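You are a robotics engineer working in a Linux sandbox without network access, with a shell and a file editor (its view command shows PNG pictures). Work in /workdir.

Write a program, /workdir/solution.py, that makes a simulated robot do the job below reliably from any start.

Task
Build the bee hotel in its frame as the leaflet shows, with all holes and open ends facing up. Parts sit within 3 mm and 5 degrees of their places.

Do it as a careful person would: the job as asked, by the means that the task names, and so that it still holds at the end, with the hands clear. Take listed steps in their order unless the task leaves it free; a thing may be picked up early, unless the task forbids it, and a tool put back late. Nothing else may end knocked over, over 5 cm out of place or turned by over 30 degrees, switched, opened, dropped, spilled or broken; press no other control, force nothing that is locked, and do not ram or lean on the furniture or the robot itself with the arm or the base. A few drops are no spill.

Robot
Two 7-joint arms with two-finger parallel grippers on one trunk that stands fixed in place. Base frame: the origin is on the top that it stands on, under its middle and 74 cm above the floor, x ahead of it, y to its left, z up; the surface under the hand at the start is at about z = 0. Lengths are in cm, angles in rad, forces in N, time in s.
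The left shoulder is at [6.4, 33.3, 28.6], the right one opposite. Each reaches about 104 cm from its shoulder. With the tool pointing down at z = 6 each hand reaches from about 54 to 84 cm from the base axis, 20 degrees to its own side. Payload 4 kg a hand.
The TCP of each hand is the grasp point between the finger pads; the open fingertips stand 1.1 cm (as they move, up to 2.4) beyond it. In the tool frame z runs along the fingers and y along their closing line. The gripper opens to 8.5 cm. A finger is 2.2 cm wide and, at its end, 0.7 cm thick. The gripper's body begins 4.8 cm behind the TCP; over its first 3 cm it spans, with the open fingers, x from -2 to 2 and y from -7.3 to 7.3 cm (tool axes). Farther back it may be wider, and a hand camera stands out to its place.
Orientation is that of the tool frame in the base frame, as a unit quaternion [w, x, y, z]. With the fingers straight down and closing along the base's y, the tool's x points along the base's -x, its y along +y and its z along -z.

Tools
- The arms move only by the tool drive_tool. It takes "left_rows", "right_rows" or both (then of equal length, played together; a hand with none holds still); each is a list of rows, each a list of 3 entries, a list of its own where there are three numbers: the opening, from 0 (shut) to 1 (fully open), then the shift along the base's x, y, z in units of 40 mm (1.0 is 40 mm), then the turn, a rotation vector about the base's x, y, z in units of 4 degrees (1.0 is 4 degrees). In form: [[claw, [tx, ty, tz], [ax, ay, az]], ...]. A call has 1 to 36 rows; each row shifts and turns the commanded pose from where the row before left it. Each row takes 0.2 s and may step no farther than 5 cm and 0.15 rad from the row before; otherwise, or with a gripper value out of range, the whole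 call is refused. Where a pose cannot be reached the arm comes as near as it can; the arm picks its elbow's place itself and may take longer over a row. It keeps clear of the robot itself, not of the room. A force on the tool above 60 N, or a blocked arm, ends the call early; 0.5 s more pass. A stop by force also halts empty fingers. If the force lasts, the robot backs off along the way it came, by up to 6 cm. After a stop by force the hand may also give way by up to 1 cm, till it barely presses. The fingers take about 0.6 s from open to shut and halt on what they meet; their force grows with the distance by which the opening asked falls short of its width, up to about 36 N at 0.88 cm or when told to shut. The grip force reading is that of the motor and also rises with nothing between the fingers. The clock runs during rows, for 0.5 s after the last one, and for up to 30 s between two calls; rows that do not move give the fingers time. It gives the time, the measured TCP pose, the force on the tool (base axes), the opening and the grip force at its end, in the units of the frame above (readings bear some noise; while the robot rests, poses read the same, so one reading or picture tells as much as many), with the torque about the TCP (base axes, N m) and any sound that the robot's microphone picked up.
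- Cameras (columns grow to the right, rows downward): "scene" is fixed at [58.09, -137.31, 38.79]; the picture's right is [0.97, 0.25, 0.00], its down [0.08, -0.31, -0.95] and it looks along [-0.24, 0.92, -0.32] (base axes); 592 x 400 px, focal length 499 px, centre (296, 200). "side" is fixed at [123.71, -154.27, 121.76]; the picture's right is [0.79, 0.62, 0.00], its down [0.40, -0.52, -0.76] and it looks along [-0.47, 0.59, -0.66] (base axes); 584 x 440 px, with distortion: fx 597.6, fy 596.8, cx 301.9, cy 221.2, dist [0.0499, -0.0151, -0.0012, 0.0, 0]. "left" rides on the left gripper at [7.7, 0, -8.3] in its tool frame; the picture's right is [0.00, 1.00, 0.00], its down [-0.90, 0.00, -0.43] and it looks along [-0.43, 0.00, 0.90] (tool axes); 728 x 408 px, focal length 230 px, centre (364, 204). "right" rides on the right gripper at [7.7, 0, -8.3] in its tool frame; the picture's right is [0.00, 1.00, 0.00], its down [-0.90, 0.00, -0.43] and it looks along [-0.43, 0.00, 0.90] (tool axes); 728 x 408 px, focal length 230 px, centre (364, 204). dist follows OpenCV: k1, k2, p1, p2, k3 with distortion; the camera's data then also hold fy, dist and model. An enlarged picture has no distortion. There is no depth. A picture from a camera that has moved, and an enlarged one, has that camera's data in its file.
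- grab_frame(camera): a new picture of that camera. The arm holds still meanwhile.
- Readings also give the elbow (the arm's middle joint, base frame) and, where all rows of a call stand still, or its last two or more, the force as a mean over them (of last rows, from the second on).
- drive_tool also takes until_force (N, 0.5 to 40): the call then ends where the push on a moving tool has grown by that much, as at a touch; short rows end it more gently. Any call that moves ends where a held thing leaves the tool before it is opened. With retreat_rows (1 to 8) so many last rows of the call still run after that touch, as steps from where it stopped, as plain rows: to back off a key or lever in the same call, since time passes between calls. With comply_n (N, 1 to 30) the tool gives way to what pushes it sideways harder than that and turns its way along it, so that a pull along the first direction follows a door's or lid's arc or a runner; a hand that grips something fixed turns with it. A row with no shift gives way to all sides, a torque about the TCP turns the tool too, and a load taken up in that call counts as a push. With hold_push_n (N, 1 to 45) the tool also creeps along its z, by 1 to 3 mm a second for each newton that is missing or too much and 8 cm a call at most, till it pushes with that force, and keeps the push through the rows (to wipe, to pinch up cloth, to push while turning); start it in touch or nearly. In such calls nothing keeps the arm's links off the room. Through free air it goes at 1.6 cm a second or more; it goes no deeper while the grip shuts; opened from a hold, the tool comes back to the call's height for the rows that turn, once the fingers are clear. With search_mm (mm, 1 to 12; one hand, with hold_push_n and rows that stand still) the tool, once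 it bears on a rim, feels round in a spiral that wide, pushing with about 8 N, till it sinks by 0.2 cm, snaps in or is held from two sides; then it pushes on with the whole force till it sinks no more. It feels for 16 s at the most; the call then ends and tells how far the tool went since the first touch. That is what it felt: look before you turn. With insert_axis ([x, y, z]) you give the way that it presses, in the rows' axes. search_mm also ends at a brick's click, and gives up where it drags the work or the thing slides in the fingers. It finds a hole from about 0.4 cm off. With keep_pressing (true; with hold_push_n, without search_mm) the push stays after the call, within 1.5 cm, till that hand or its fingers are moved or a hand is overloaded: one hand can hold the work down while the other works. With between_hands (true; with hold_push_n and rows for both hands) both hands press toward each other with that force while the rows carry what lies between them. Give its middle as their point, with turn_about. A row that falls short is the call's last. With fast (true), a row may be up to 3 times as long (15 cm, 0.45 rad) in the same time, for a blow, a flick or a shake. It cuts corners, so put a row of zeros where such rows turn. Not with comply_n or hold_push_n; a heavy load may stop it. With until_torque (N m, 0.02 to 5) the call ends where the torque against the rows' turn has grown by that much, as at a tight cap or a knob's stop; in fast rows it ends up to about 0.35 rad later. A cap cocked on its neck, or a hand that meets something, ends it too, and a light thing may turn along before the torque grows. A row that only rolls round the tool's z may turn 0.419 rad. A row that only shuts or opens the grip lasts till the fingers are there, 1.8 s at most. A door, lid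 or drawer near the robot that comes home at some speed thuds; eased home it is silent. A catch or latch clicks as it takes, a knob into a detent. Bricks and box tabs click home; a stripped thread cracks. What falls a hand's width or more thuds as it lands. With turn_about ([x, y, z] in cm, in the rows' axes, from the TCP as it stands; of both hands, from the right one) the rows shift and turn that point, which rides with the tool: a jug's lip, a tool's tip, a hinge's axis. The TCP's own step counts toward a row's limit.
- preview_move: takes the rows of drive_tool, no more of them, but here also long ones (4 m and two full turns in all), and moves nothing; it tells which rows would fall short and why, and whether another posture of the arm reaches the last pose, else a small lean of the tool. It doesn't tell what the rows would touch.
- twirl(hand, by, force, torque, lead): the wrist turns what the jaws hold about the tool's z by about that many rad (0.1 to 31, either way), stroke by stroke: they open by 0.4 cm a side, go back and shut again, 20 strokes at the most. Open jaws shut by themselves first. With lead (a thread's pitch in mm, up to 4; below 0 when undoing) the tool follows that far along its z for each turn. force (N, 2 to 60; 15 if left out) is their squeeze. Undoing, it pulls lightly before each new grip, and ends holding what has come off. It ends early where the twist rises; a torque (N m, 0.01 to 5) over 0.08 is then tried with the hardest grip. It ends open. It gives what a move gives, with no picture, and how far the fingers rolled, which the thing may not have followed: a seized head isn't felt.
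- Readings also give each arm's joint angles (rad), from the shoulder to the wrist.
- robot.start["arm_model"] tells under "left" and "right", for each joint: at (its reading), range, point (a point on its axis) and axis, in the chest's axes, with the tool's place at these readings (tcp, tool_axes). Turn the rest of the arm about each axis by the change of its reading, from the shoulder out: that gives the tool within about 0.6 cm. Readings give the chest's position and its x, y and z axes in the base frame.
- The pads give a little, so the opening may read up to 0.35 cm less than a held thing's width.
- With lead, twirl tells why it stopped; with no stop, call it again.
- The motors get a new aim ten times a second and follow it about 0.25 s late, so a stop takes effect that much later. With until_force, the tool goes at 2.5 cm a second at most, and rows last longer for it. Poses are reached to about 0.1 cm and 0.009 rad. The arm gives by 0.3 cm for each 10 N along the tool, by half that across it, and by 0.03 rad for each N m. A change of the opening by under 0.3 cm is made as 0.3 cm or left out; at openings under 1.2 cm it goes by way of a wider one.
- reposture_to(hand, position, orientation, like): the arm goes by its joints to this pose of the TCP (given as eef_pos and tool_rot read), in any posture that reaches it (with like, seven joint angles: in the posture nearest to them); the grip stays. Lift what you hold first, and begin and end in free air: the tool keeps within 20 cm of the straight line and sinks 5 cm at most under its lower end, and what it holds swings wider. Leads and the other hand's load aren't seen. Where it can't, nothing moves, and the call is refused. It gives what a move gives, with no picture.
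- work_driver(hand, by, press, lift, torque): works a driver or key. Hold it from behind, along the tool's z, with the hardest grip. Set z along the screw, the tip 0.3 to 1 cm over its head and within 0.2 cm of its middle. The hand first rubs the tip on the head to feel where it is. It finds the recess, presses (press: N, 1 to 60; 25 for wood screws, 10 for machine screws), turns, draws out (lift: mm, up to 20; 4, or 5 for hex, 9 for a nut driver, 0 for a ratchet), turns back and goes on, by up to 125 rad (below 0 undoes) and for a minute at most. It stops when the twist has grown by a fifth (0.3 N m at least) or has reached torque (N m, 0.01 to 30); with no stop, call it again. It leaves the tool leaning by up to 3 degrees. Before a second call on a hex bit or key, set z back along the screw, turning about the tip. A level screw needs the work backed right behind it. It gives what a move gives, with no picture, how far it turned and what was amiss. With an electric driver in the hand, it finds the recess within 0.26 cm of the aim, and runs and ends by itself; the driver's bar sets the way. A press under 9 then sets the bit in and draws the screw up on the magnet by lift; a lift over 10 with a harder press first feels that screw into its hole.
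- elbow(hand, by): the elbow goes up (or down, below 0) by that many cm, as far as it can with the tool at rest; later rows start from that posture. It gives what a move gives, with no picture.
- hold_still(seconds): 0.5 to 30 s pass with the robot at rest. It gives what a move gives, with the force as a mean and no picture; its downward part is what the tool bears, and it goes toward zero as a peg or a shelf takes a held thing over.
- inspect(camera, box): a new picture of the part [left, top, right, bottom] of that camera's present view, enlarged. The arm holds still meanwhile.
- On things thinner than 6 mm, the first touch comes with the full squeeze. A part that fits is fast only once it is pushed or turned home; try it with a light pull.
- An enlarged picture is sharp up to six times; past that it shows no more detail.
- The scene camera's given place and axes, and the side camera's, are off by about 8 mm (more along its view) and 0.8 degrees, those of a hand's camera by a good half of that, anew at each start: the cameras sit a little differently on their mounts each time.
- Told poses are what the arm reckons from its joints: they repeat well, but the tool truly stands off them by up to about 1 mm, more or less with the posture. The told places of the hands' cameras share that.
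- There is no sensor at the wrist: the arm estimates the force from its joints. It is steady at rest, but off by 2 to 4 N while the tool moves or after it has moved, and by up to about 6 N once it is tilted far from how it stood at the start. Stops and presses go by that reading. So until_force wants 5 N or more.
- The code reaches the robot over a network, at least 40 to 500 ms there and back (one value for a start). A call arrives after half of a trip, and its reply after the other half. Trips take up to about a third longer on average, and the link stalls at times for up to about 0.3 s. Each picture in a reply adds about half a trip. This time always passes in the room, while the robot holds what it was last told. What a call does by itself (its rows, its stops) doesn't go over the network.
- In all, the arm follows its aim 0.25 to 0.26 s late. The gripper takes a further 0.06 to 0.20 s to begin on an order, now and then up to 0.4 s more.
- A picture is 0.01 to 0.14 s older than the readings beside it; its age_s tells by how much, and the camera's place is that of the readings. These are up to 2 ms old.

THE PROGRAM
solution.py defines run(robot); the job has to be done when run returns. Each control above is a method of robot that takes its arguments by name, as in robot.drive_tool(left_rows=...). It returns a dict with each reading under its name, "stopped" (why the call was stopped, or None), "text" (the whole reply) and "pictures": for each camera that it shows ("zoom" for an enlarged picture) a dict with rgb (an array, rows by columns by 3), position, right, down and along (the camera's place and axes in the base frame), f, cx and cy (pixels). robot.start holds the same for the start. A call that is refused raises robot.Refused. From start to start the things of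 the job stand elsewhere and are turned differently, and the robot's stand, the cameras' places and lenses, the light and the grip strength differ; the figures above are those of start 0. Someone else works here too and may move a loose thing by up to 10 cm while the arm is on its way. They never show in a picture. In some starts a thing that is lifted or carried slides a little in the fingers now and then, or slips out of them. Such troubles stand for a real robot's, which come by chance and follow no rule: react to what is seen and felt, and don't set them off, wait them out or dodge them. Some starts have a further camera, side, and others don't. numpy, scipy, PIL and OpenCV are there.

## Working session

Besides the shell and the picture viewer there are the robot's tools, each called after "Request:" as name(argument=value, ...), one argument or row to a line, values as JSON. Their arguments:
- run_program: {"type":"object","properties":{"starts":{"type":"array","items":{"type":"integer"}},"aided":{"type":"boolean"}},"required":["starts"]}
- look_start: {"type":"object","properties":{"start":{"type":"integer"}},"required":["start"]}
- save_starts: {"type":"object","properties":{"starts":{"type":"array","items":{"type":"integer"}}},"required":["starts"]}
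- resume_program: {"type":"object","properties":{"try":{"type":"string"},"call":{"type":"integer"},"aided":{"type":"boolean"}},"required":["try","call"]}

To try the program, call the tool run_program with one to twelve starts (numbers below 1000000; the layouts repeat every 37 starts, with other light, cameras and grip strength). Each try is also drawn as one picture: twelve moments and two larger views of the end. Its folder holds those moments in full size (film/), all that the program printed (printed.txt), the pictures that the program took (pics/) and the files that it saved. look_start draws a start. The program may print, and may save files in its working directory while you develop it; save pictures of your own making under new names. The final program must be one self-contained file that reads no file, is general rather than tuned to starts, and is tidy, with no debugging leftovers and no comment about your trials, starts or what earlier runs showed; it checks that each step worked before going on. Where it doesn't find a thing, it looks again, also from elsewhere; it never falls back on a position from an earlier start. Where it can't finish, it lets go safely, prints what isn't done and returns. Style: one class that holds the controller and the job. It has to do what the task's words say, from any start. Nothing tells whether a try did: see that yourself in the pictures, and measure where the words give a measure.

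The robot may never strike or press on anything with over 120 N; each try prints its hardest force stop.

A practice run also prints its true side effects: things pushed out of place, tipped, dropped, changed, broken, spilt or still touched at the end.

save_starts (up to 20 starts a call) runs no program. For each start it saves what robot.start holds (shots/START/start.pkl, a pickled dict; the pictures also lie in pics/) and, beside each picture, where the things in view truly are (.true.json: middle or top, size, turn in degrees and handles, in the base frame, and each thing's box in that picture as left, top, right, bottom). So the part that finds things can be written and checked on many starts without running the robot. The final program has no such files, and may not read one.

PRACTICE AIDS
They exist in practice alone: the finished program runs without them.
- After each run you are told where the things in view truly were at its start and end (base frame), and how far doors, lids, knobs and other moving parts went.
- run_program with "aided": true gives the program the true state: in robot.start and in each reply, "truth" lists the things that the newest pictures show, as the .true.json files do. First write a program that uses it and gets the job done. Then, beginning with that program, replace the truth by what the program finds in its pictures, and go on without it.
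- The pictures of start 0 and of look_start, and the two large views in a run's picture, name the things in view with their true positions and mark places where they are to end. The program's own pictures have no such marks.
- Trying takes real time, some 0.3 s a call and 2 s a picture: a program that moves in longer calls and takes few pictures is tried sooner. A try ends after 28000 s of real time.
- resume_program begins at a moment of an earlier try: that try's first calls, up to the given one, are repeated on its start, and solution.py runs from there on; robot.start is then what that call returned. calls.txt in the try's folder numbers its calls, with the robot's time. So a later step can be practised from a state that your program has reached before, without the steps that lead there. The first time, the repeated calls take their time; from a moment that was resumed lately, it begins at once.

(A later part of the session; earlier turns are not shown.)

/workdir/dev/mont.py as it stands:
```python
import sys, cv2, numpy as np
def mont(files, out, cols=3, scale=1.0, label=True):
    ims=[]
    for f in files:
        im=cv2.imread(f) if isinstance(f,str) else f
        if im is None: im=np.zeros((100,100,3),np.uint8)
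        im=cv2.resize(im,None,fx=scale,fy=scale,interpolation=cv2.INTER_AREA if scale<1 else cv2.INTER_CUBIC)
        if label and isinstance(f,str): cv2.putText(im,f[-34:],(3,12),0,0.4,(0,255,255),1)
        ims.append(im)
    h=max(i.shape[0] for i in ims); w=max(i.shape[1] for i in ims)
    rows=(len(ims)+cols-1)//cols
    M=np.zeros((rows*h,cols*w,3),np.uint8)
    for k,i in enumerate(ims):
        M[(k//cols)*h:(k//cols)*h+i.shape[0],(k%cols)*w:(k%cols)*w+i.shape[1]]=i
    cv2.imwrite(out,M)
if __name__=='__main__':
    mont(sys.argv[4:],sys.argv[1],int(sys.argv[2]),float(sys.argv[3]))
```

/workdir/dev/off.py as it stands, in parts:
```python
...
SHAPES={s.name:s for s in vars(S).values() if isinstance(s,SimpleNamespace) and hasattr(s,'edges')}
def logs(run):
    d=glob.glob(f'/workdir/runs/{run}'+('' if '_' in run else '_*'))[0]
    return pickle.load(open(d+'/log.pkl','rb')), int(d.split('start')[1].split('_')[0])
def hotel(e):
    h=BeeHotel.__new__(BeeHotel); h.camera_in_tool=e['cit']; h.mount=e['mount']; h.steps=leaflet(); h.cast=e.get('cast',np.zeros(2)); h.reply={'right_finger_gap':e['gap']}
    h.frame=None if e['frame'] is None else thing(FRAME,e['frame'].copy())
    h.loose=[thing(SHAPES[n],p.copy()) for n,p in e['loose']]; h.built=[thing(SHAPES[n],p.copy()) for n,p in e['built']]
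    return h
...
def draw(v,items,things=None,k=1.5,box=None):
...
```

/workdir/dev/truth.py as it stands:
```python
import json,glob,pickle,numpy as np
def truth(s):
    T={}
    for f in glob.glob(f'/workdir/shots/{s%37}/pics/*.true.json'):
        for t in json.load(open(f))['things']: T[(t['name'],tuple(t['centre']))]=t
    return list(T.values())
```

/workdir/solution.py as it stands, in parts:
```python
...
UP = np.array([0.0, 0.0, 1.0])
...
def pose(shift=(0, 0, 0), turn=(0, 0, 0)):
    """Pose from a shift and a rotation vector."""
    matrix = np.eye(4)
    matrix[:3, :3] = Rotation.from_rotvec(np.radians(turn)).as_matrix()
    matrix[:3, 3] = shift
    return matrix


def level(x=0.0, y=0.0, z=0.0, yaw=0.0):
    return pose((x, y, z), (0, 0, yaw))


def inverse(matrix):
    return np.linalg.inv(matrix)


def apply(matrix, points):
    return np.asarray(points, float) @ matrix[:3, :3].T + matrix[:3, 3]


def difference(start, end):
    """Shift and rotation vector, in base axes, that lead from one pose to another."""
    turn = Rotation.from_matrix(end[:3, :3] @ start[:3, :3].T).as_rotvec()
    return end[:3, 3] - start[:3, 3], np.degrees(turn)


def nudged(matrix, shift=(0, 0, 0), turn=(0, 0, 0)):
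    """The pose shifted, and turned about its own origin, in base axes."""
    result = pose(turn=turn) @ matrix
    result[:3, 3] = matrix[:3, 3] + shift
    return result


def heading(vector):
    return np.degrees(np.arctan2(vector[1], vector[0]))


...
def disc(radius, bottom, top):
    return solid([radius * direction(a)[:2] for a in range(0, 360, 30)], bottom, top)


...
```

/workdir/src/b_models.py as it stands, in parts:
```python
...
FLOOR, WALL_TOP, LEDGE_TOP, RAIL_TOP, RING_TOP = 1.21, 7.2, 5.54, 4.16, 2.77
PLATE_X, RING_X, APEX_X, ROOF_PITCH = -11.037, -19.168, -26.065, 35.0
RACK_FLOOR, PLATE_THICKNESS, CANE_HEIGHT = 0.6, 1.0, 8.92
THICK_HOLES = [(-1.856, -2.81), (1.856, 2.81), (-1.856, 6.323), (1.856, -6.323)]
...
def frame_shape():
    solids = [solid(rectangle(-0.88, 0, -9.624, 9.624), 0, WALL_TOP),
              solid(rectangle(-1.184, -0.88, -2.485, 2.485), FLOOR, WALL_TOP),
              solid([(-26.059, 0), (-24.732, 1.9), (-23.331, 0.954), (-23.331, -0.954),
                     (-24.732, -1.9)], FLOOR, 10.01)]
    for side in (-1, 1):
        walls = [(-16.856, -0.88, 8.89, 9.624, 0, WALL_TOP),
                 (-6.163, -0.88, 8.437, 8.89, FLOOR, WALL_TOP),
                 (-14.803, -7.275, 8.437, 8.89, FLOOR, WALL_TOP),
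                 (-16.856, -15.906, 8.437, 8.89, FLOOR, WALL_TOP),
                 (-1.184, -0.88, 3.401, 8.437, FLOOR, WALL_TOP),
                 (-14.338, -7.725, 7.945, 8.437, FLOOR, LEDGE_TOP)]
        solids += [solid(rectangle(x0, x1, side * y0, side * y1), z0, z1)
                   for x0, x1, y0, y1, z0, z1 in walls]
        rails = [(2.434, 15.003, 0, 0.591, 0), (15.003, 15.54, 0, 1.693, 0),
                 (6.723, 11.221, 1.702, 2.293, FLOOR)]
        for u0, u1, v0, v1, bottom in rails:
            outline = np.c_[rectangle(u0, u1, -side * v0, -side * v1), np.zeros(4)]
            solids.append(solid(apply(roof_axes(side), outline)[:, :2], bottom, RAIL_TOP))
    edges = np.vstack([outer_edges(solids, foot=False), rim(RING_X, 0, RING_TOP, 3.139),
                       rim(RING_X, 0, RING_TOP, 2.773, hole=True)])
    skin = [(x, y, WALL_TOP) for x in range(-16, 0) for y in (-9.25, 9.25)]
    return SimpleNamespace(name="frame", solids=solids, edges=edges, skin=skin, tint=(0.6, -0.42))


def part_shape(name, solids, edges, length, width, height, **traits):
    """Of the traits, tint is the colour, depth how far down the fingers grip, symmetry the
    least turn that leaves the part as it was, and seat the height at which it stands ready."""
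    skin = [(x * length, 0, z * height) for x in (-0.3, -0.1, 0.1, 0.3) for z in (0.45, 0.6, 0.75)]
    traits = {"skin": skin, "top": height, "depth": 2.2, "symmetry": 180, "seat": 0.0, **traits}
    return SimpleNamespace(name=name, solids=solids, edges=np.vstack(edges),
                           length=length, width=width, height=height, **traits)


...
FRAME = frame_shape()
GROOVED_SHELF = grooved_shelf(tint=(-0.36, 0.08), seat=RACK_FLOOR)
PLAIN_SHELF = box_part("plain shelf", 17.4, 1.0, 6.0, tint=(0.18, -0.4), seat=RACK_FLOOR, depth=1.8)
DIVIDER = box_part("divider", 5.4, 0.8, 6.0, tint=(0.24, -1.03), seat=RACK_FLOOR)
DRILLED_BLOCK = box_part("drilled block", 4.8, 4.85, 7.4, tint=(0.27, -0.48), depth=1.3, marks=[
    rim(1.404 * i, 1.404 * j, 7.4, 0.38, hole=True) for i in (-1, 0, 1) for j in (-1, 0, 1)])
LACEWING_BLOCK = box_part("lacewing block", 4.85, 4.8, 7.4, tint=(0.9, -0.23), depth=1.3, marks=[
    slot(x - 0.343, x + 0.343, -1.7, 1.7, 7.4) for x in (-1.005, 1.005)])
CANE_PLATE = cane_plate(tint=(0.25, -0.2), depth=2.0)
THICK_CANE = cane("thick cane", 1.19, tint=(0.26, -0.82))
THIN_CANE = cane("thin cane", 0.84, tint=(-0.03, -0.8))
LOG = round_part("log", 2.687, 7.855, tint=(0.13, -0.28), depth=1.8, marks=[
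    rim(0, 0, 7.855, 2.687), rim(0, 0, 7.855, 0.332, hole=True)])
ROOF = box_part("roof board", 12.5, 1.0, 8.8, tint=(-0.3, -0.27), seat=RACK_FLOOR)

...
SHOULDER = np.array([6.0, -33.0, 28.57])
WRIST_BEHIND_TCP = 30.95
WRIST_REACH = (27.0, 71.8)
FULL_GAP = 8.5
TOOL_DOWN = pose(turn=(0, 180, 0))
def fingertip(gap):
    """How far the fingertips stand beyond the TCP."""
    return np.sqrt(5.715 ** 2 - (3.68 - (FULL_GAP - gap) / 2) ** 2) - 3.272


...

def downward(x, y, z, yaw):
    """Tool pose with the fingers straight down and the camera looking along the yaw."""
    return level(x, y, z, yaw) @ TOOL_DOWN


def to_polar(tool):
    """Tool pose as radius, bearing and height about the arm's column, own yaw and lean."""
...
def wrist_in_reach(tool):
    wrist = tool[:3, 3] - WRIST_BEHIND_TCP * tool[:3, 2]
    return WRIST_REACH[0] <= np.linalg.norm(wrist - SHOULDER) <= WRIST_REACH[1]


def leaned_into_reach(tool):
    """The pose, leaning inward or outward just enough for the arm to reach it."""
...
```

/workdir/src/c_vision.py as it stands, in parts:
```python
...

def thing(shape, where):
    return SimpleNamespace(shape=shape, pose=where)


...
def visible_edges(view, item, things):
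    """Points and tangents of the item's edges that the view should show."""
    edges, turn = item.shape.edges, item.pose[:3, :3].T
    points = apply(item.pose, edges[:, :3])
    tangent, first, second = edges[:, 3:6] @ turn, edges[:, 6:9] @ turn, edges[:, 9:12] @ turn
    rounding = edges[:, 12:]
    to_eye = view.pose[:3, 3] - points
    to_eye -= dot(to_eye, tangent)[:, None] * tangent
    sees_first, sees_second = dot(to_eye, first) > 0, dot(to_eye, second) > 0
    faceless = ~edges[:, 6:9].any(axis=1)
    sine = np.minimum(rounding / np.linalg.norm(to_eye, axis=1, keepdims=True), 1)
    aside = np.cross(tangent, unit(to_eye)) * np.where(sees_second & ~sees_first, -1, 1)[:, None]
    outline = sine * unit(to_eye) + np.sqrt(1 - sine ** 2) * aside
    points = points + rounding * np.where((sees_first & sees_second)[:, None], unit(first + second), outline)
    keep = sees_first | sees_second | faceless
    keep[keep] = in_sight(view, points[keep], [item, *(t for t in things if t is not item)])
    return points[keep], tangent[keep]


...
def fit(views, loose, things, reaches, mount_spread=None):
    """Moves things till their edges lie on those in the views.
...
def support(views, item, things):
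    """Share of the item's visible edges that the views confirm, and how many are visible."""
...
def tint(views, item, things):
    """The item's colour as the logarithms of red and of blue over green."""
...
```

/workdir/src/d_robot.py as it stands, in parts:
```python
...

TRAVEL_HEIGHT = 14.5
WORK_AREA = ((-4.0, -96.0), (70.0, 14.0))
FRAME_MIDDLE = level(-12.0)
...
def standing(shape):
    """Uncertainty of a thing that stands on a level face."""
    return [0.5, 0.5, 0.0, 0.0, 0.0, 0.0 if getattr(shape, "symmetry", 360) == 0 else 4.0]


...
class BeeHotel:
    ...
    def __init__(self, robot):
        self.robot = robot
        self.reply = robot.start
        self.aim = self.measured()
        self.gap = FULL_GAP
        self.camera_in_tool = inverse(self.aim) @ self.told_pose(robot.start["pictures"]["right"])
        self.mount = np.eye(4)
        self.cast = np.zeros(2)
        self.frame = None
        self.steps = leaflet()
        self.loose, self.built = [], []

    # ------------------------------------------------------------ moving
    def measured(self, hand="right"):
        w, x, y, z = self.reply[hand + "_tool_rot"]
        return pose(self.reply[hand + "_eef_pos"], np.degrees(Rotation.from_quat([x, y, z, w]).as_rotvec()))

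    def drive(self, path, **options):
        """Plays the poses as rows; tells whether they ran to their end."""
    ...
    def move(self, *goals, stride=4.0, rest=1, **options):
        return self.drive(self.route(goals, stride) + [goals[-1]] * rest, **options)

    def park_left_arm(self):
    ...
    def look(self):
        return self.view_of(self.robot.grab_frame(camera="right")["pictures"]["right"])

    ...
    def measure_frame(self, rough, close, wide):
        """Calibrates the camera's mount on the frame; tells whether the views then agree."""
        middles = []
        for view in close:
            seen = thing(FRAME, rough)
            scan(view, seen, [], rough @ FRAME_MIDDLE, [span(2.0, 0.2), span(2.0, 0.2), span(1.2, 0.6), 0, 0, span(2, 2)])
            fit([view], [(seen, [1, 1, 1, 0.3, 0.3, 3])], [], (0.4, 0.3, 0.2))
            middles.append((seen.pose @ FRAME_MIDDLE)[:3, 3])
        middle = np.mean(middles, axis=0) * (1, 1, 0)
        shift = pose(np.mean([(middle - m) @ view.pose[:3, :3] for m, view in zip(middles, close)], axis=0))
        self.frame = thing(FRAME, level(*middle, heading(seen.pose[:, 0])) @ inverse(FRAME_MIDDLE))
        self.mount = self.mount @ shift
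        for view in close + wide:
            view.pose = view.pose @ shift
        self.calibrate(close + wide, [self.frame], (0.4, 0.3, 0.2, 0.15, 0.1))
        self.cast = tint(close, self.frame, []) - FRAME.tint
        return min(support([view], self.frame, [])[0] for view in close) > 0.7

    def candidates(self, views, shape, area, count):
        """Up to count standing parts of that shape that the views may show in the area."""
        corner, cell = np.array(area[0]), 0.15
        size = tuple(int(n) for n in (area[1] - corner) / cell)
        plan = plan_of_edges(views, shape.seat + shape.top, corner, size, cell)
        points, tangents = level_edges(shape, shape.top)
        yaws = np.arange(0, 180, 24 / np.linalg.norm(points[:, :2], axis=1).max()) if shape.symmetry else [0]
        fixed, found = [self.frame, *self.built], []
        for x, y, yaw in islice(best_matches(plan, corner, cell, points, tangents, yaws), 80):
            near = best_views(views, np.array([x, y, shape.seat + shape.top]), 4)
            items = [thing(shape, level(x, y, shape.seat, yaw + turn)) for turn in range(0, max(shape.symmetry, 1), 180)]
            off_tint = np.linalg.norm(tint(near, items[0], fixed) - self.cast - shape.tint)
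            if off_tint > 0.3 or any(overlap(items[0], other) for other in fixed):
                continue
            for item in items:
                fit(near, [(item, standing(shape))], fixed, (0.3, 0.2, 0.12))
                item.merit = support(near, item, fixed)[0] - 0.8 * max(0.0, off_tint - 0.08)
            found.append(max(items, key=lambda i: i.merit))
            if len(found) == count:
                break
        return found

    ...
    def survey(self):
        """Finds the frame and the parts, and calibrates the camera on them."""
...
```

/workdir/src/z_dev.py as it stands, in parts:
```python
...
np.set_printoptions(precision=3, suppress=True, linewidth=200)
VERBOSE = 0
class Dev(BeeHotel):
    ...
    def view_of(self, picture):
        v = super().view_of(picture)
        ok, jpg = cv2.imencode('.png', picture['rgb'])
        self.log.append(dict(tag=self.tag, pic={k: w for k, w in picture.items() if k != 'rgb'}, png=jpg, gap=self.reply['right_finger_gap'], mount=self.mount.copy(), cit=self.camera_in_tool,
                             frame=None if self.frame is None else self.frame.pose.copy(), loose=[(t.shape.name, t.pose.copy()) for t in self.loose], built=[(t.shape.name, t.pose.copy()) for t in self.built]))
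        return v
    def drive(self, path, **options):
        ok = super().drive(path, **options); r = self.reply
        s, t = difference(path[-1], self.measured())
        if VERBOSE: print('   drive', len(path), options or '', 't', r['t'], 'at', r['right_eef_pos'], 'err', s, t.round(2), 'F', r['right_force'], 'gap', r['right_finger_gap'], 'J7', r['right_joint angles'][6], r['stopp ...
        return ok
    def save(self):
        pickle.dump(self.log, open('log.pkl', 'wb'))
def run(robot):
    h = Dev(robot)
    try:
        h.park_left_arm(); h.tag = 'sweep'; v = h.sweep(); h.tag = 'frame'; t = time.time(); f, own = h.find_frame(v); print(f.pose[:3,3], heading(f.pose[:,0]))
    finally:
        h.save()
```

View /workdir/dev/m1.png

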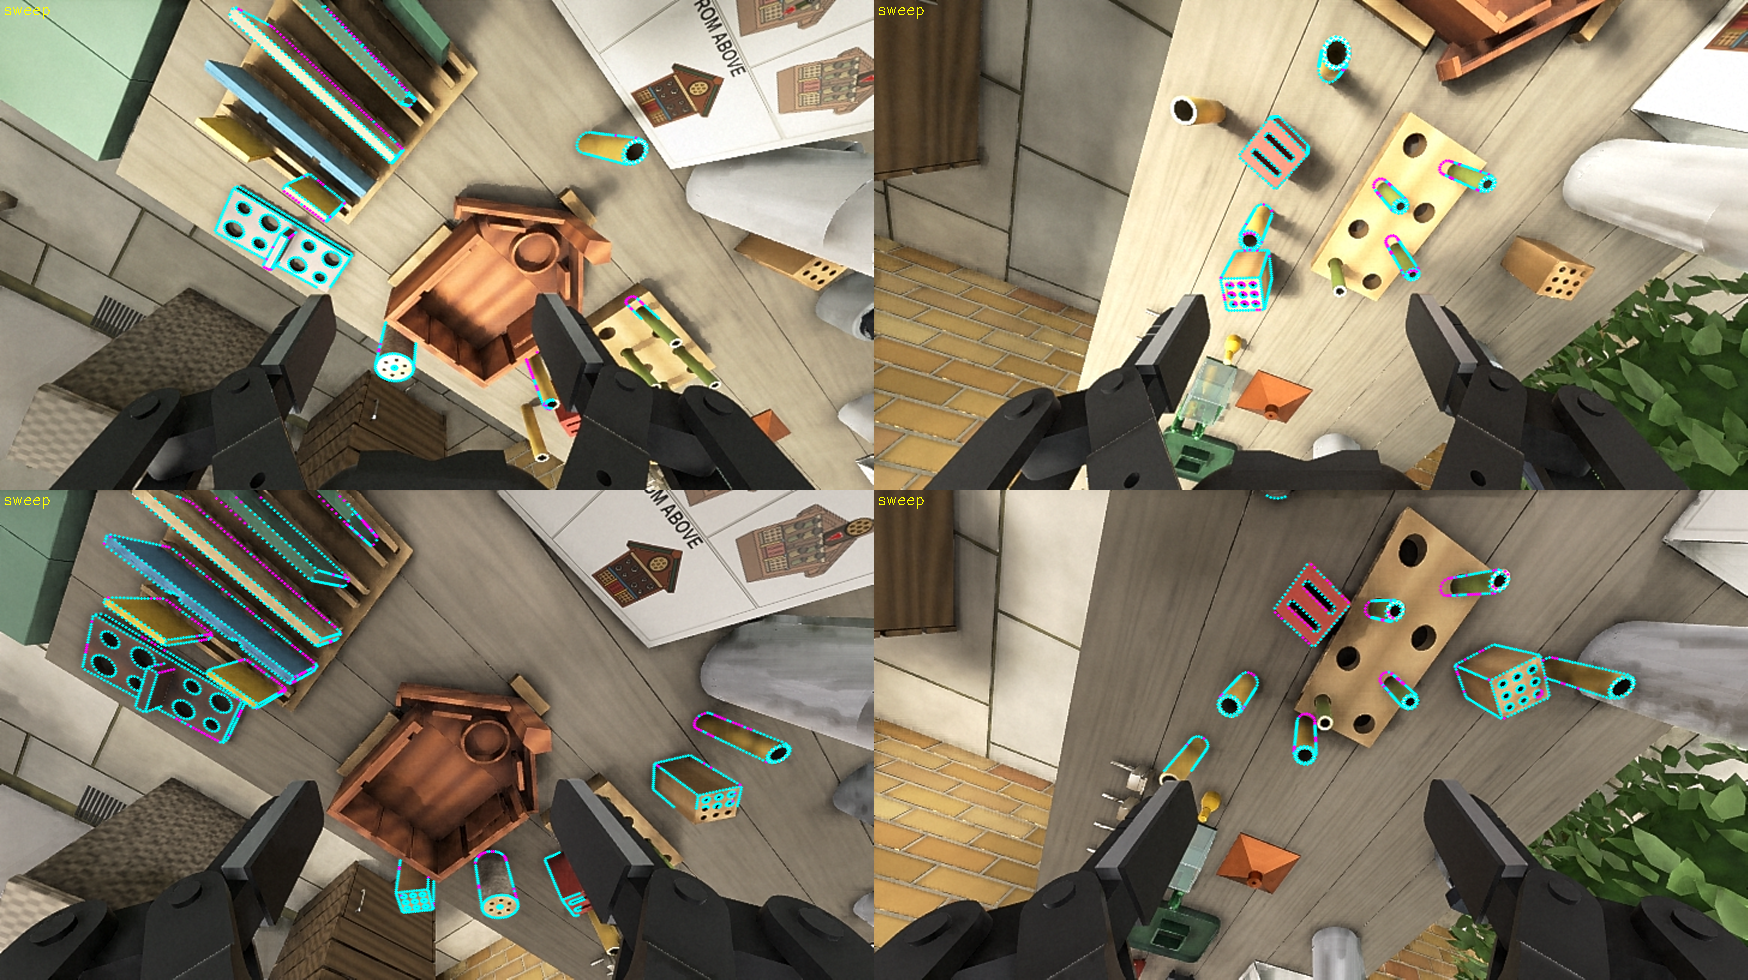

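```bash
cd /workdir; python3 - <<'E'
s=open('src/c_vision.py').read()
s=s.replace('''def thing(shape, where):
    return SimpleNamespace(shape=shape, pose=where)''','''def thing(shape, where, cover=-1.0):
    """cover is the height up to which a rack or stand may hide it."""
    return SimpleNamespace(shape=shape, pose=where, cover=cover)''')
s=s.replace("keep = sees_first | sees_second | faceless","keep = (sees_first | sees_second | faceless) & (points[:, 2] > item.cover)")
open('src/c_vision.py','w').write(s)
s=open('src/b_models.py').read()
s=s.replace('''skin=skin, tint=(0.6, -0.42))''','skin=skin, symmetry=360)')
s=s.replace('''"seat": 0.0, **traits''','''"seat": 0.0, "cover": -1.0, **traits''')
s=s.replace("seat=RACK_FLOOR","**IN_RACK").replace("**IN_RACK, depth=1.8","depth=1.8, **IN_RACK").replace("RACK_FLOOR, PLATE_THICKNESS, CANE_HEIGHT = 0.6, 1.0, 8.92","PLATE_THICKNESS, CANE_HEIGHT = 1.0, 8.92\nIN_RACK = {\"seat\": 0.6, \"cover\": 2.6}")
s=s.replace("tint=(-0.03, -0.8))","tint=(-0.04, -0.78), cover=3.2)").replace("(-0.36, 0.08)","(-0.34, 0.1)").replace("(0.18, -0.4)","(0.18, -0.37)").replace("(0.24, -1.03)","(0.26, -1.08)").replace("(0.27, -0.48)","(0.28, -0.47)").replace("(0.9, -0.23)","(0.88, -0.22)").replace("(0.25, -0.2)","(0.22, -0.17)").replace("(0.26, -0.82)","(0.25, -0.8)").replace("(-0.3, -0.27)","(-0.29, -0.25)")
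s=s.replace("WRIST_REACH = (27.0, 71.8)","WRIST_REACH = (25.5, 71.8)")
s=s.replace('''def downward(''','''def gripper_points(gap):
    """Points on the outside of the gripper and its camera, in tool axes."""
    tip, pad = fingertip(gap), gap / 2
    rings = [(1.1, pad, tip), (1.1, pad + 0.65, tip), (1.1, pad + 1.3, tip - 0.5), (1.1, pad + 1.3, tip - 2.0),
             (2.0, pad + 1.3, tip - 3.8), (2.0, pad + 3.2, tip - 4.4), (2.0, max(6.2, pad + 3.1), tip - 7.0),
             (3.8, 3.8, -8.0), (4.5, 4.5, -14.0)]
    points = [(i * x, j * y, z) for x, y, z in rings for i in (-1, -0.5, 0, 0.5, 1) for j in (-1, 1)]
    return np.array(points + [(x, y, z) for x in (6.2, 7.8, 9.5) for y in (-1.3, 0, 1.3) for z in (-7.3, -11.0)])


def clearance(tool, gap, things):
    """Least distance between the gripper and the things."""
    points, least = apply(tool, gripper_points(gap)), 9.0
    for other in things:
        if np.linalg.norm(other.pose[:2, 3] - tool[:2, 3]) < 32:
            local = apply(inverse(other.pose), points)
            least = min(least, *((local @ s.normals.T - s.offsets).max(axis=1).min() for s in other.shape.solids))
    return least


def grip_pose(shape, lean):
    """Tool pose in a part's axes; the tool leans about the closing line, toward its camera's side if above 0."""
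    corner = 1.1 * abs(np.sin(np.radians(lean)))
    tips = pose((0, 0, shape.height - shape.depth + corner), (0, -lean, 0)) @ TOOL_DOWN
    return pose((-0.5 * shape.depth * np.tan(np.radians(lean)) * -1, 0, 0)) @ tips @ pose((0, 0, -fingertip(shape.width)))


def downward(''')
open('src/b_models.py','w').write(s)
s=open('src/d_robot.py').read()
s=s.replace("        self.cast = tint(close, self.frame, []) - FRAME.tint\n","").replace(" - self.cast - "," - ").replace("        self.cast = np.zeros(2)\n","")
s=s.replace("yaw + turn)) for turn","yaw + turn), shape.cover) for turn").replace('getattr(shape, "symmetry", 360)','shape.symmetry')
s=s.replace("self.loose, self.built = [], []","self.loose, self.built = [], []\n        self.held = None")
s=s.replace("TRAVEL_HEIGHT = 14.5\n","TRAVEL_HEIGHT = 11.5\nCOLUMN = thing(SimpleNamespace(solids=[disc(5.0, 0, 35)]), level(*SHOULDER[:2]))\n")
s+='''
    # ------------------------------------------------------------ picking

    def set_gap(self, gap, rest=1):
        self.gap = gap
        self.drive([self.aim] * (1 + rest))

    def settle(self, goal, tries=4, within=0.025):
        """Corrects the aim till the readings show the tool at the goal."""
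        for _ in range(tries):
            shift, turn = difference(self.measured(), goal)
            if np.linalg.norm(shift[:2]) < within and np.linalg.norm(turn) < 6 * within:
                return
            self.drive([nudged(self.aim, 0.8 * shift, 0.8 * turn)] * 2)

    def raised(self, tool, lowest):
        """The pose lifted till the fingers, and what they hold, clear that height."""
        bottom = apply(tool, gripper_points(self.gap))[:, 2].min()
        if self.held:
            corners = np.vstack([s.corners for s in self.held.shape.solids])
            bottom = min(bottom, apply(tool @ self.in_hand, corners)[:, 2].min())
        return nudged(tool, UP * max(0.0, lowest - bottom))

    def travel(self, goal, **options):
        """Up, across and down to the goal, over the tops of all parts."""
        above = [leaned_into_reach(self.raised(leaned_into_reach(self.raised(t, TRAVEL_HEIGHT)), TRAVEL_HEIGHT))
                 for t in (self.aim, goal)]
        return self.move(*above, goal, **options)

    @staticmethod
    def awkwardness(tool, gap, things):
        """Cost of a tool pose: infinite where the arm can't take it or the gripper has no room."""
        own_yaw = to_polar(tool)[3]
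        if not (wrist_in_reach(tool) and 25 < own_yaw < 335):
            return np.inf
        room = clearance(tool, gap, things)
        return np.inf if room < 0.03 else 1 / min(room, 1.2) + ((own_yaw - 180) / 150) ** 4

    def placings(self, step, grip):
        """(cost, turn) of the best way round in which a part in that grip can be set in its place."""
        shape = step.shape
        turns = range(0, 360, shape.symmetry or 15)
        return min((self.awkwardness(self.frame.pose @ step.place @ level(yaw=turn) @ grip, shape.width + 0.4,
                                     [self.frame, *self.built]), turn) for turn in turns)

    def choose_grip(self, step, part):
        """(cost, turn, lean) of the best grip on a standing part."""
        shape, best = part.shape, (np.inf, 0, 0)
        others = [COLUMN] + [t for t in self.things() if t is not part]
        for lean in sorted(range(-15, 43, 3), key=abs):
            if 0.25 * abs(lean) > best[0]:
                break
            for turn in range(0, 360, min(shape.symmetry, 180) or 15):
                grip = level(yaw=turn) @ grip_pose(shape, lean)
                cost = 0.25 * abs(lean) + self.awkwardness(part.pose @ grip, shape.width + 1.2, others)
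                if cost < best[0]:
                    best = min(best, (cost + self.placings(step, grip if shape.symmetry == 360 else grip_pose(shape, lean))[0], turn, lean))
        return best

    def pick(self, step):
        shape = step.shape
        (cost, turn, lean), part = min(((self.choose_grip(step, p), p) for p in self.loose if p.shape is shape), key=lambda c: c[0])
        grip = grip_pose(shape, lean)
        if shape.symmetry == 360:
            grip = level(yaw=turn) @ grip
        else:
            part.pose = part.pose @ level(yaw=turn)
        self.gap = min(FULL_GAP, shape.width + 4.0)
        self.travel(leaned_into_reach(self.raised(part.pose @ grip, TRAVEL_HEIGHT)))
        view = self.look()
        before = part.pose
        fit([view], [(part, standing(shape))], self.things(), (0.4, 0.3, 0.2, 0.12))
        self.note("pick", shape.name, cost, turn, lean, "seen", part.pose[:3, 3], np.r_[difference(before, part.pose)], support([view], part, self.things()))
        goal = part.pose @ grip
        self.gap = shape.width + 1.2
        self.move(self.raised(goal, part.pose[2, 3] + shape.height + 0.8))
        self.move(goal, stride=0.6, until_force=12)
        self.settle(goal, 2, 0.05)
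        self.set_gap(0.0)
        self.loose.remove(part)
        self.held, self.in_hand, part.cover = part, inverse(self.measured()) @ part.pose, -1.0
        self.move(nudged(self.aim, UP * 3.5), stride=1.0, rest=0)

    # ------------------------------------------------------------ placing

    def sight(self, step):
        """Looks at the held part and the frame; gives the part's place as the tool's readings count it."""
        view = self.look()
        part = self.held
        part.pose = view.tool @ self.in_hand
        things = [self.frame, *self.built, part]
        fit([view], [(part, [0.3, 0.1, 0.3, 0.5, 3.0, 0.5])], things, (0.3, 0.2, 0.12, 0.08))
        before = self.in_hand
        self.in_hand = inverse(view.tool) @ part.pose
        seen = thing(FRAME, self.frame.pose)
        fit([view], [(seen, [0.2, 0.2, 0.05, 0.1, 0.1, 0.4])], things[1:], (0.25, 0.15, 0.1, 0.08))
        self.note(" sight in hand", np.r_[difference(before, self.in_hand)], support([view], part, things), "frame", np.r_[difference(self.frame.pose, seen.pose)], support([view], seen, things[1:]))
        place = seen.pose @ step.place
        if step.shape in (THICK_CANE, THIN_CANE):
            plate = next(t for t in self.built if t.shape is CANE_PLATE)
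            fit([view], [(plate, [0.1, 0.1, 0.03, 0.1, 0.1, 0.5])], things, (0.2, 0.12, 0.08))
            place = plate.pose @ level(-PLATE_X, 0, -LEDGE_TOP) @ step.place
            self.note("  plate", np.r_[difference(seen.pose @ step.place, place)], support([view], plate, things))
        return place

    def place(self, step):
        shape = step.shape
        turn = level(yaw=self.placings(step, inverse(self.in_hand))[1])
        depth = step.entry - step.place[2, 3]

        def tool_at(place, height):
            return nudged(place @ turn @ inverse(self.in_hand), UP * height)

        place = self.frame.pose @ step.place
        self.travel(self.raised(tool_at(place, 0), TRAVEL_HEIGHT), stride=3.0)
        place = self.sight(step)
        self.settle(self.raised(tool_at(place, 0), TRAVEL_HEIGHT), 1)
        self.move(tool_at(place, depth + 0.4), stride=1.0, until_force=8)
        place = self.sight(step)
        self.settle(tool_at(place, depth + 0.4), 6)
        self.note("  aligned", np.r_[difference(tool_at(place, depth + 0.4), self.measured())])
        entered = self.move(nudged(self.aim, -UP * 1.0), stride=0.12, rest=0, until_force=6)
        self.note("  entered", entered, np.r_[difference(tool_at(place, depth), self.measured())], self.reply["text"] if not entered else "")
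        if not entered:
            self.drive([self.aim] * 2, hold_push_n=8, search_mm=3, insert_axis=[0, 0, -1])
            self.aim = self.measured()
            self.note("  search", np.r_[difference(tool_at(place, depth), self.measured())], self.reply["text"])
        left = difference(tool_at(place, 0), self.aim)[0][2]
        self.move(nudged(self.aim, -UP * (left - 0.3)), stride=0.45, rest=0, until_force=15)
        self.move(nudged(self.aim, -UP * 0.6), stride=0.1, rest=0, until_force=6)
        self.note("  seated", np.r_[difference(tool_at(place, 0), self.measured())])
        self.set_gap(shape.width + 0.5)
        part, self.held = self.held, None
        part.pose = place @ turn @ level(yaw=0) if shape.symmetry == 360 else place
        self.built.append(part)
        self.move(self.raised(self.aim, TRAVEL_HEIGHT), stride=1.5)
        view = self.look()
        before = part.pose
        fit([view], [(part, [0.2, 0.2, 0.1, 0.5, 0.5, 1.0])], self.things(), (0.3, 0.2, 0.12, 0.08))
        self.note("  check", np.r_[difference(before, part.pose)], support([view], part, self.things()))
'''
open('src/d_robot.py','w').write(s)
s=open('src/z_dev.py').read()
s=s[:s.index('def run(')]+'''    def note(self, *a):
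        print(*[('(%.2f,%d)' % x if isinstance(x, tuple) and len(x) == 2 else '%.2f' % x if isinstance(x, float) else x.round(2) if isinstance(x, np.ndarray) else x) for x in a])
def run(robot):
    h = Dev(robot)
    try:
        h.park_left_arm(); h.tag = 'survey'; h.survey(); print(len(h.loose), h.frame.pose[:3, 3], heading(h.frame.pose[:, 0]))
        for i, step in enumerate(h.steps[:2]):
            h.tag = 'pick%d' % i; h.pick(step); h.tag = 'place%d' % i; h.place(step)
    finally:
        h.save()
'''
s=s.replace("VERBOSE = 0","VERBOSE = 1").replace("if VERBOSE:","if VERBOSE and self.tag != 'survey':").replace("built=[(t.shape.name, t.pose.copy()) for t in self.built]","built=[(t.shape.name, t.pose.copy()) for t in self.built], held=self.held and (self.held.shape.name, self.in_hand.copy())")
open('src/z_dev.py','w').write(s)
E
cat src/[a-dz]_*.py > solution.py; python3 - <<'E'
import solution as s, numpy as np
np.set_printoptions(precision=3,suppress=True)
for lean in (0,30):
    g=s.grip_pose(s.THICK_CANE,lean); print(g); print(s.apply(g,[[0,0,s.fingertip(2.38)],[1.1,0,s.fingertip(2.38)],[7.8,0,-8.3],[0,0,s.fingertip(2.38)-1]]))
E
```

```text
[[-1.     0.     0.    -0.   ]
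 [ 0.     1.     0.     0.   ]
 [-0.     0.    -1.     9.129]
 [ 0.     0.     0.     1.   ]]
[[ 0.     0.     6.72 ]
 [-1.1    0.     6.72 ]
 [-7.8    0.    17.429]
 [-0.     0.     7.72 ]]
[[-0.866  0.     0.5   -0.57 ]
 [ 0.     1.     0.     0.   ]
 [-0.5    0.    -0.866  9.356]
 [ 0.     0.     0.     1.   ]]
[[  0.635   0.      7.27 ]
 [ -0.318   0.      6.72 ]
 [-11.475   0.     12.644]
 [  0.135   0.      8.136]]
```

Request:
run_program(
  starts=[0],
)

```text
start 0: the program ran to its end; ended at 159 s after 76 calls; force stops 0; side effects: none; picture: runs/012_start0/film.png
truly, at the start (base frame, cm): grooved shelf board middle [41.5, -79.0, 3.6], turned 90.0 degrees; plain shelf board middle [36.5, -79.0, 3.6], turned 90.0 degrees; divider board middle [46.5, -83.7, 3.6], turned 90.0 degrees; drilled block middle [17.6, -18.2, 3.7], turned 24.0 degrees; roof board middle [31.5, -79.0, 5.0], turned 90.0 degrees; divider board middle [46.5, -74.3, 3.6], turned 90.0 degrees; drilled block middle [18.5, -42.2, 3.7], turned -82.0 degrees; roof board middle [26.5, -79.0, 5.0], turned 90.0 degrees; lacewing block middle [49.0, -19.5, 3.7], turned -154.0 degrees; cane plate middle [55.7, -80.1, 1.7], turned 87.0 degrees; thick bamboo cane middle [42.2, -29.8, 4.5], turned -79.0 degrees; thin bamboo cane middle [29.0, -29.5, 4.5], turned 90.0 degrees; thin bamboo cane middle [35.0, -23.7, 4.5], turned 90.0 degrees; thick bamboo cane middle [24.3, -19.0, 4.5], turned -38.0 degrees; thick bamboo cane middle [58.9, -10.7, 4.5], turned 53.0 degrees; thin bamboo cane middle [29.0, -17.9, 4.5], turned 90.0 degrees
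truly, at the end (base frame, cm): grooved shelf board middle [46.4, -49.1, 4.2], turned 90.0 degrees; plain shelf board middle [37.8, -49.3, 4.2], turned 90.0 degrees; divider board middle [46.5, -83.7, 3.6], turned 90.0 degrees; drilled block middle [17.6, -18.2, 3.7], turned 24.0 degrees; roof board middle [31.5, -79.0, 5.0], turned 90.0 degrees; divider board middle [46.5, -74.3, 3.6], turned 90.0 degrees; drilled block middle [18.5, -42.2, 3.7], turned -82.0 degrees; roof board middle [26.5, -79.0, 5.0], turned 90.0 degrees; lacewing block middle [49.0, -19.5, 3.7], turned -154.0 degrees; cane plate middle [55.7, -80.1, 1.7], turned 87.0 degrees; thick bamboo cane middle [42.2, -29.8, 4.5], turned -79.0 degrees; thin bamboo cane middle [29.0, -29.5, 4.5], turned 90.0 degrees; thin bamboo cane middle [35.0, -23.7, 4.5], turned 90.0 degrees; thick bamboo cane middle [24.3, -19.0, 4.5], turned -38.0 degrees; thick bamboo cane middle [58.9, -10.7, 4.5], turned 53.0 degrees; thin bamboo cane middle [29.0, -17.9, 4.5], turned 90.0 degrees
.0]
right_ft_torque: [0.4, -0.36, 0.01]
right_finger_gap: 0.99
right_grip_force: 35.9
right_joint angles: [-0.342, 0.37, 0.204, 2.047, -0.147, 0.757, -0.934]
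right_elbow: [20.29, -38.59, 67.8]
right joints allow a turn about the tool's z of: [3.316, -5.411]
chest position: [-0.01, -0.01, 28.57]
chest axes: [[1.0, 0.0, 0.0], [0.0, 1.0, 0.0], [0.0, 0.0, 1.0]]
stopped in row 9 (right hand): the force on the tool changed by as much as was asked; the commanded pose now lies on the row's line, as far along as the tool got
   drive 2 {'hold_push_n': 8, 'search_mm': 3, 'insert_axis': [0, 0, -1]} t 152.8 at [37.82, -49.34, 7.76] err [ 0.03 -0.21 -5.7 ] [-1.05 -0.25  0.48] F [-0.8, 1.5, 3.9] gap 0.99 J7 -0.878 
  search [ 0.07 -0.22 -6.08 -0.49 -0.29  0.54] t: 152.8
left_eef_pos: [42.01, 32.97, 40.07]
left_tool_rot: [0.0, 0.0, 1.0, 0.0]
left_force: [-0.6, 0.4, -2.9]
left_mean force: [-0.63, 0.49, -2.93]
left_ft_torque: [-0.22, -0.12, 0.24]
left_finger_gap: 8.53
left_grip_force: 0.0
left_joint angles: [-0.478, 0.143, -0.565, 1.428, 0.077, 1.592, 3.061]
left_elbow: [10.69, 36.21, 70.31]
right_eef_pos: [37.82, -49.34, 7.76]
right_tool_rot: [-0.006, 0.709, -0.705, -0.005]
right_force: [-0.8, 1.5, 3.9]
right_mean force: [-0.06, -3.09, 4.51]
right_ft_torque: [-0.01, 0.02, -0.18]
right_finger_gap: 0.99
right_grip_force: 36.0
right_joint angles: [-0.351, 0.492, 0.19, 2.117, -0.199, 0.555, -0.878]
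right_elbow: [24.6, -40.38, 65.59]
right joints allow a turn about the tool's z of: [3.142, -5.411]
the right tool went since the first touch: [0.04, -0.29, -0.2]
chest position: [-0.01, -0.01, 28.57]
chest axes: [[1.0, 0.0, 0.0001], [0.0, 1.0, -0.0001], [-0.0001, 0.0001, 1.0]]
   drive 1 {'until_force': 15} t 153.8 at [37.76, -49.39, 7.82] err [-0.06  -0.05  -0.332] [ 0.16  0.   -0.49] F [0.4, 0.4, -4.2] gap 0.99 J7 -0.878 
   drive 6 {'until_force': 6} t 155.4 at [37.79, -49.39, 7.76] err [-0.03  -0.05   0.208] [ 0.16  0.01 -0.73] F [-0.8, -1.5, -2.5] gap 0.99 J7 -0.883 stopped in row 4 (right hand): the force on the tool changed by as much as was asked; the commanded pose now lies on the row's line, as far along as the tool got
  seated [ 0.04 -0.27 -0.09 -0.33 -0.28 -0.19]
   drive 2  t 156.8 at [37.71, -49.54, 7.78] err [-0.08 -0.15  0.02] [0. 0. 0.] F [-0.2, -2.1, -0.5] gap 1.49 J7 -0.88 
   drive 6  t 158.8 at [37.72, -49.57, 13.95] err [-0.07  -0.18  -0.012] [-0.08 -0.08 -0.  ] F [0.9, -2.5, -1.7] gap 1.49 J7 -0.934 
  check [ 0.02 -0.22 -0.01  0.09  0.02 -0.26] (1.00,102)
```

```bash
cd /workdir; grep -v '^left_\|^right_\|^chest\|^right joints' runs/012_start0/printed.txt | sed 's/stopped in row \([0-9]*\).*/STOP\1/' | cut -c1-200 | head -70
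```

```text
19 [ 53.108 -49.065   0.   ] -0.01824399262520739
   drive 28  t 63.2 at [41.52, -79.11, 13.44] err [-0.053  0.033 -0.167] [ 0.08 -0.24  0.24] F [0.2, -2.8, -2.1] gap 5.05 J7 -0.522 
pick grooved shelf 1.71 0 0 seen [ 41.54 -79.09   0.6 ] [-0.04  0.05 -0.   -0.   -0.    0.09] (0.98,127)
   drive 2  t 64.9 at [41.52, -79.08, 9.63] err [-0.015  0.009 -0.188] [-0.24  0.08 -0.18] F [1.0, -3.3, -1.4] gap 2.23 J7 -0.522 
   drive 6 {'until_force': 12} t 67.1 at [41.48, -79.06, 6.6] err [-0.055  0.029 -0.243] [-0.24  0.08 -0.18] F [0.3, -3.4, -0.4] gap 2.2 J7 -0.515 
   drive 2  t 68.3 at [41.59, -79.02, 6.86] err [ 0.01   0.092 -0.177] [-0.44  0.15 -0.32] F [-0.5, -3.5, -0.8] gap 2.23 J7 -0.517 
   drive 2  t 69.6 at [41.51, -79.14, 6.75] err [-0.026  0.028 -0.273] [ 0.02 -0.11  0.02] F [-1.1, -2.9, -0.8] gap 2.23 J7 -0.499 
   drive 2  t 71.0 at [41.5, -79.14, 6.77] err [-0.036  0.028 -0.253] [ 0.02 -0.11  0.02] F [-1.3, -2.9, -0.2] gap 0.99 J7 -0.499 
   drive 4  t 72.6 at [41.48, -79.16, 10.4] err [-0.056  0.008 -0.123] [ 0.02 -0.11  0.02] F [0.2, -1.5, -3.1] gap 0.99 J7 -0.506 
   drive 16  t 76.6 at [46.34, -49.05, 17.48] err [-0.014  0.064 -0.19 ] [ 0.   -0.    0.03] F [-1.7, -4.0, -2.7] gap 0.99 J7 -1.051 
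 sight in hand [-0.01 -0.01 -0.03 -0.05 -0.02 -0.15] (0.98,67) frame [-0.03 -0.01  0.02 -0.02  0.01 -0.04] (0.88,885)
   drive 2  t 78.4 at [46.33, -49.08, 17.58] err [-0.001  0.087 -0.224] [0.03 0.03 0.21] F [-1.7, -3.3, -2.9] gap 0.99 J7 -1.051 
   drive 6 {'until_force': 8} t 81.0 at [46.27, -49.09, 13.52] err [-0.042  0.027 -0.248] [0.04 0.04 0.22] F [-1.3, -3.0, -2.0] gap 0.99 J7 -1.028 
 sight in hand [-0.    0.01 -0.   -0.   -0.06 -0.07] (0.97,67) frame [-0.05  0.    0.04 -0.03  0.02 -0.01] (0.88,801)
   drive 2  t 82.8 at [46.27, -49.09, 13.75] err [-0.063  0.038 -0.228] [ 0.13  0.07 -0.06] F [-1.0, -2.2, -2.5] gap 0.99 J7 -1.037 
   drive 2  t 84.3 at [46.4, -49.02, 13.8] err [ 0.047  0.12  -0.205] [-0.18 -0.15 -0.24] F [-0.7, -2.0, -3.2] gap 0.99 J7 -1.045 
   drive 2  t 85.5 at [46.27, -49.16, 13.75] err [ 0.     0.047 -0.241] [-0.01 -0.08  0.06] F [-1.4, -3.0, -4.4] gap 0.99 J7 -1.026 
   drive 2  t 86.7 at [46.28, -49.16, 13.76] err [-0.011  0.002 -0.258] [ 0.08 -0.05  0.27] F [-1.4, -3.0, -4.4] gap 0.99 J7 -1.026 
   drive 2  t 88.0 at [46.33, -49.07, 13.87] err [ 0.027  0.047 -0.167] [ 0.17 -0.03 -0.  ] F [-0.9, -3.2, -3.8] gap 0.99 J7 -1.051 
   drive 2  t 89.2 at [46.29, -49.1, 13.77] err [ 0.014  0.045 -0.197] [-0.23 -0.16 -0.19] F [-1.5, -4.0, -3.2] gap 0.99 J7 -1.058 
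  aligned [-0.01  0.   -0.01 -0.37 -0.13 -0.23]
   drive 9 {'until_force': 6} t 91.8 at [46.3, -49.1, 12.79] err [ 0.024  0.045 -0.177] [-0.23 -0.16 -0.19] F [-1.7, -3.0, -2.1] gap 0.99 J7 -1.052 
  entered True [ 0.    0.   -0.59 -0.37 -0.13 -0.23] 
   drive 12 {'until_force': 15} t 95.0 at [46.27, -49.06, 7.46] err [-0.006  0.085 -0.233] [-0.23 -0.16 -0.19] F [1.0, -1.7, -1.2] gap 0.99 J7 -1.021 
   drive 6 {'until_force': 6} t 96.9 at [46.28, -49.1, 7.38] err [0.004 0.045 0.287] [ 0.18 -0.24 -0.35] F [-0.3, -1.3, -0.9] gap 0.99 J7 -1.014 STOP5
  seated [-0.02  0.   -0.01  0.03 -0.21 -0.39]
   drive 2  t 98.3 at [46.29, -49.1, 7.37] err [ 0.01  0.   -0.01] [0. 0. 0.] F [-0.2, -1.5, -1.0] gap 1.49 J7 -1.014 
   drive 6  t 100.3 at [46.27, -49.11, 14.01] err [-0.01  -0.01   0.052] [0. 0. 0.] F [-1.5, -3.1, -2.1] gap 1.49 J7 -1.047 
  check [-0.01 -0.03 -0.02  0.    0.11 -0.21] (0.98,128)
   drive 12  t 104.5 at [36.52, -79.11, 13.61] err [-0.022  0.06   0.003] [-0.24  0.08  0.01] F [1.1, -3.2, -1.3] gap 4.99 J7 -0.445 
pick plain shelf 5.52 0 0 seen [ 36.51 -79.11   0.6 ] [-0.03  0.06  0.    0.   -0.    0.01] (0.98,102)
   drive 2  t 106.2 at [36.48, -79.13, 9.84] err [-0.029 -0.021  0.022] [-0.24  0.08  0.48] F [0.7, -3.2, -2.1] gap 2.2 J7 -0.426 
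   drive 6 {'until_force': 12} t 108.2 at [36.47, -79.07, 7.21] err [-0.039  0.039 -0.033] [-0.24  0.08  0.48] F [-1.7, -2.8, -2.3] gap 2.2 J7 -0.417 
   drive 2  t 109.5 at [36.48, -79.08, 7.24] err [-0.059  0.06  -0.029] [-0.44  0.15  0.38] F [-2.1, -2.3, -1.7] gap 2.2 J7 -0.424 
   drive 2  t 111.1 at [36.49, -79.15, 7.25] err [-0.049 -0.01  -0.019] [-0.03  0.23  0.38] F [-1.5, -1.9, -1.2] gap 0.99 J7 -0.424 
   drive 4  t 112.7 at [36.57, -79.1, 10.79] err [0.031 0.04  0.021] [-0.03  0.23  0.38] F [0.9, -2.1, -3.6] gap 0.99 J7 -0.435 
   drive 16  t 116.7 at [37.7, -49.1, 18.16] err [-0.034  0.001  0.01 ] [-0.16  0.49  0.43] F [2.0, -3.8, -1.5] gap 0.99 J7 -1.014 
 sight in hand [ 0.08  0.01 -0.08  0.02  0.82 -0.16] (0.94,52) frame [-0.01  0.04  0.02 -0.03  0.02 -0.07] (0.93,762)
   drive 2  t 118.5 at [37.76, -49.08, 18.13] err [-0.009 -0.014  0.046] [-0.28  0.19  0.14] F [1.6, -3.4, -1.5] gap 0.99 J7 -1.002 
   drive 5 {'until_force': 8} t 121.1 at [37.74, -49.02, 14.27] err [-0.003  0.036  0.066] [-0.39  0.36  0.41] F [2.0, -1.3, -2.4] gap 0.99 J7 -0.979 
 sight in hand [ 0.04 -0.01  0.01 -0.01  0.43  0.04] (0.94,53) frame [ 0.01 -0.02  0.05 -0.04  0.03 -0.08] (0.93,754)
   drive 2  t 122.9 at [37.74, -49.11, 14.22] err [-0.013  0.03   0.039] [-0.4   0.33  0.16] F [1.4, -2.1, -2.4] gap 0.99 J7 -0.963 
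   drive 2  t 124.1 at [37.73, -49.12, 14.2] err [-0.032  0.032  0.001] [-0.53  0.36  0.01] F [1.5, -2.2, -2.4] gap 0.99 J7 -0.963 
   drive 2  t 125.3 at [37.73, -49.11, 14.26] err [-0.05   0.046  0.028] [-0.18  0.55  0.27] F [0.9, -3.2, -3.1] gap 0.99 J7 -0.946 
   drive 2  t 126.6 at [37.73, -49.1, 14.26] err [-0.068  0.068  0.043] [-0.33  0.14  0.6 ] F [0.4, -3.0, -3.4] gap 0.99 J7 -0.946 
   drive 2  t 127.8 at [37.8, -49.23, 14.25] err [-0.016 -0.042  0.048] [-0.48  0.26  0.35] F [0.4, -2.9, -3.7] gap 0.99 J7 -0.962 
   drive 2  t 129.0 at [37.76, -49.1, 14.2] err [-0.017  0.004  0.004] [-0.13  0.45  0.28] F [0.2, -2.5, -3.7] gap 0.99 J7 -0.955 
  aligned [ 0.01  0.02 -0.04  0.32  0.2  -0.1 ]
   drive 9 {'until_force': 6} t 131.9 at [37.79, -49.13, 13.46] err [ 0.013 -0.026  0.264] [0.12 0.2  0.44] F [-2.0, -1.8, -2.0] gap 0.99 J7 -0.934 STOP9
  entered False [ 0.04 -0.01 -0.38  0.56 -0.04  0.06] t: 131.9
STOP9
   drive 2 {'hold_push_n': 8, 'search_mm': 3, 'insert_axis': [0, 0, -1]} t 152.8 at [37.82, -49.34, 7.76] err [ 0.03 -0.21 -5.7 ] [-1.05 -0.25  0.48] F [-0.8, 1.5, 3.9] gap 0.99 J7 -0.878 
  search [ 0.07 -0.22 -6.08 -0.49 -0.29  0.54] t: 152.8
the right tool went since the first touch: [0.04, -0.29, -0.2]
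   drive 1 {'until_force': 15} t 153.8 at [37.76, -49.39, 7.82] err [-0.06  -0.05  -0.332] [ 0.16  0.   -0.49] F [0.4, 0.4, -4.2] gap 0.99 J7 -0.878 
   drive 6 {'until_force': 6} t 155.4 at [37.79, -49.39, 7.76] err [-0.03  -0.05   0.208] [ 0.16  0.01 -0.73] F [-0.8, -1.5, -2.5] gap 0.99 J7 -0.883 STOP4
  seated [ 0.04 -0.27 -0.09 -0.33 -0.28 -0.19]
   drive 2  t 156.8 at [37.71, -49.54, 7.78] err [-0.08 -0.15  0.02] [0. 0. 0.] F [-0.2, -2.1, -0.5] gap 1.49 J7 -0.88 
   drive 6  t 158.8 at [37.72, -49.57, 13.95] err [-0.07  -0.18  -0.012] [-0.08 -0.08 -0.  ] F [0.9, -2.5, -1.7] gap 1.49 J7 -0.934 
  check [ 0.02 -0.22 -0.01  0.09  0.02 -0.26] (1.00,102)
```

```bash
cd /workdir/dev; cat > sv.py <<'E'
"""sv.py RUN k box|- idx...  (draws the state logged with the NEXT view, i.e. after the fits)"""
from off import *
L,s=logs(sys.argv[1]); k=float(sys.argv[2]); box=None if sys.argv[3]=='-' else eval(sys.argv[3]); ims=[]
if len(sys.argv)==4: print([(i,e['tag']) for i,e in enumerate(L)])
for a in sys.argv[4:]:
    raw=a.endswith('r'); i=int(a.rstrip('r')); e=L[i]; v=view(e); h=hotel(e); T=[t for t in h.things() if t]
    if e.get('held'):
        n=L[min(i+1,len(L)-1)].get('held') or e['held']
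        T.append(thing(SHAPES[e['held'][0]],v.tool@(n[1] if n[0]==e['held'][0] else e['held'][1])))
    v.tag='%d %s'%(i,v.tag); ims.append(draw(v,[] if raw else T,T,k,box))
if ims: mont(ims,'/workdir/dev/m1.png',max(1,int(1900/ims[0].shape[1])))
E
python3 sv.py 012 1.6 "(170,0,560,330)" 12r 14r 15r 17 18r 19
```

```text
(no output)
```

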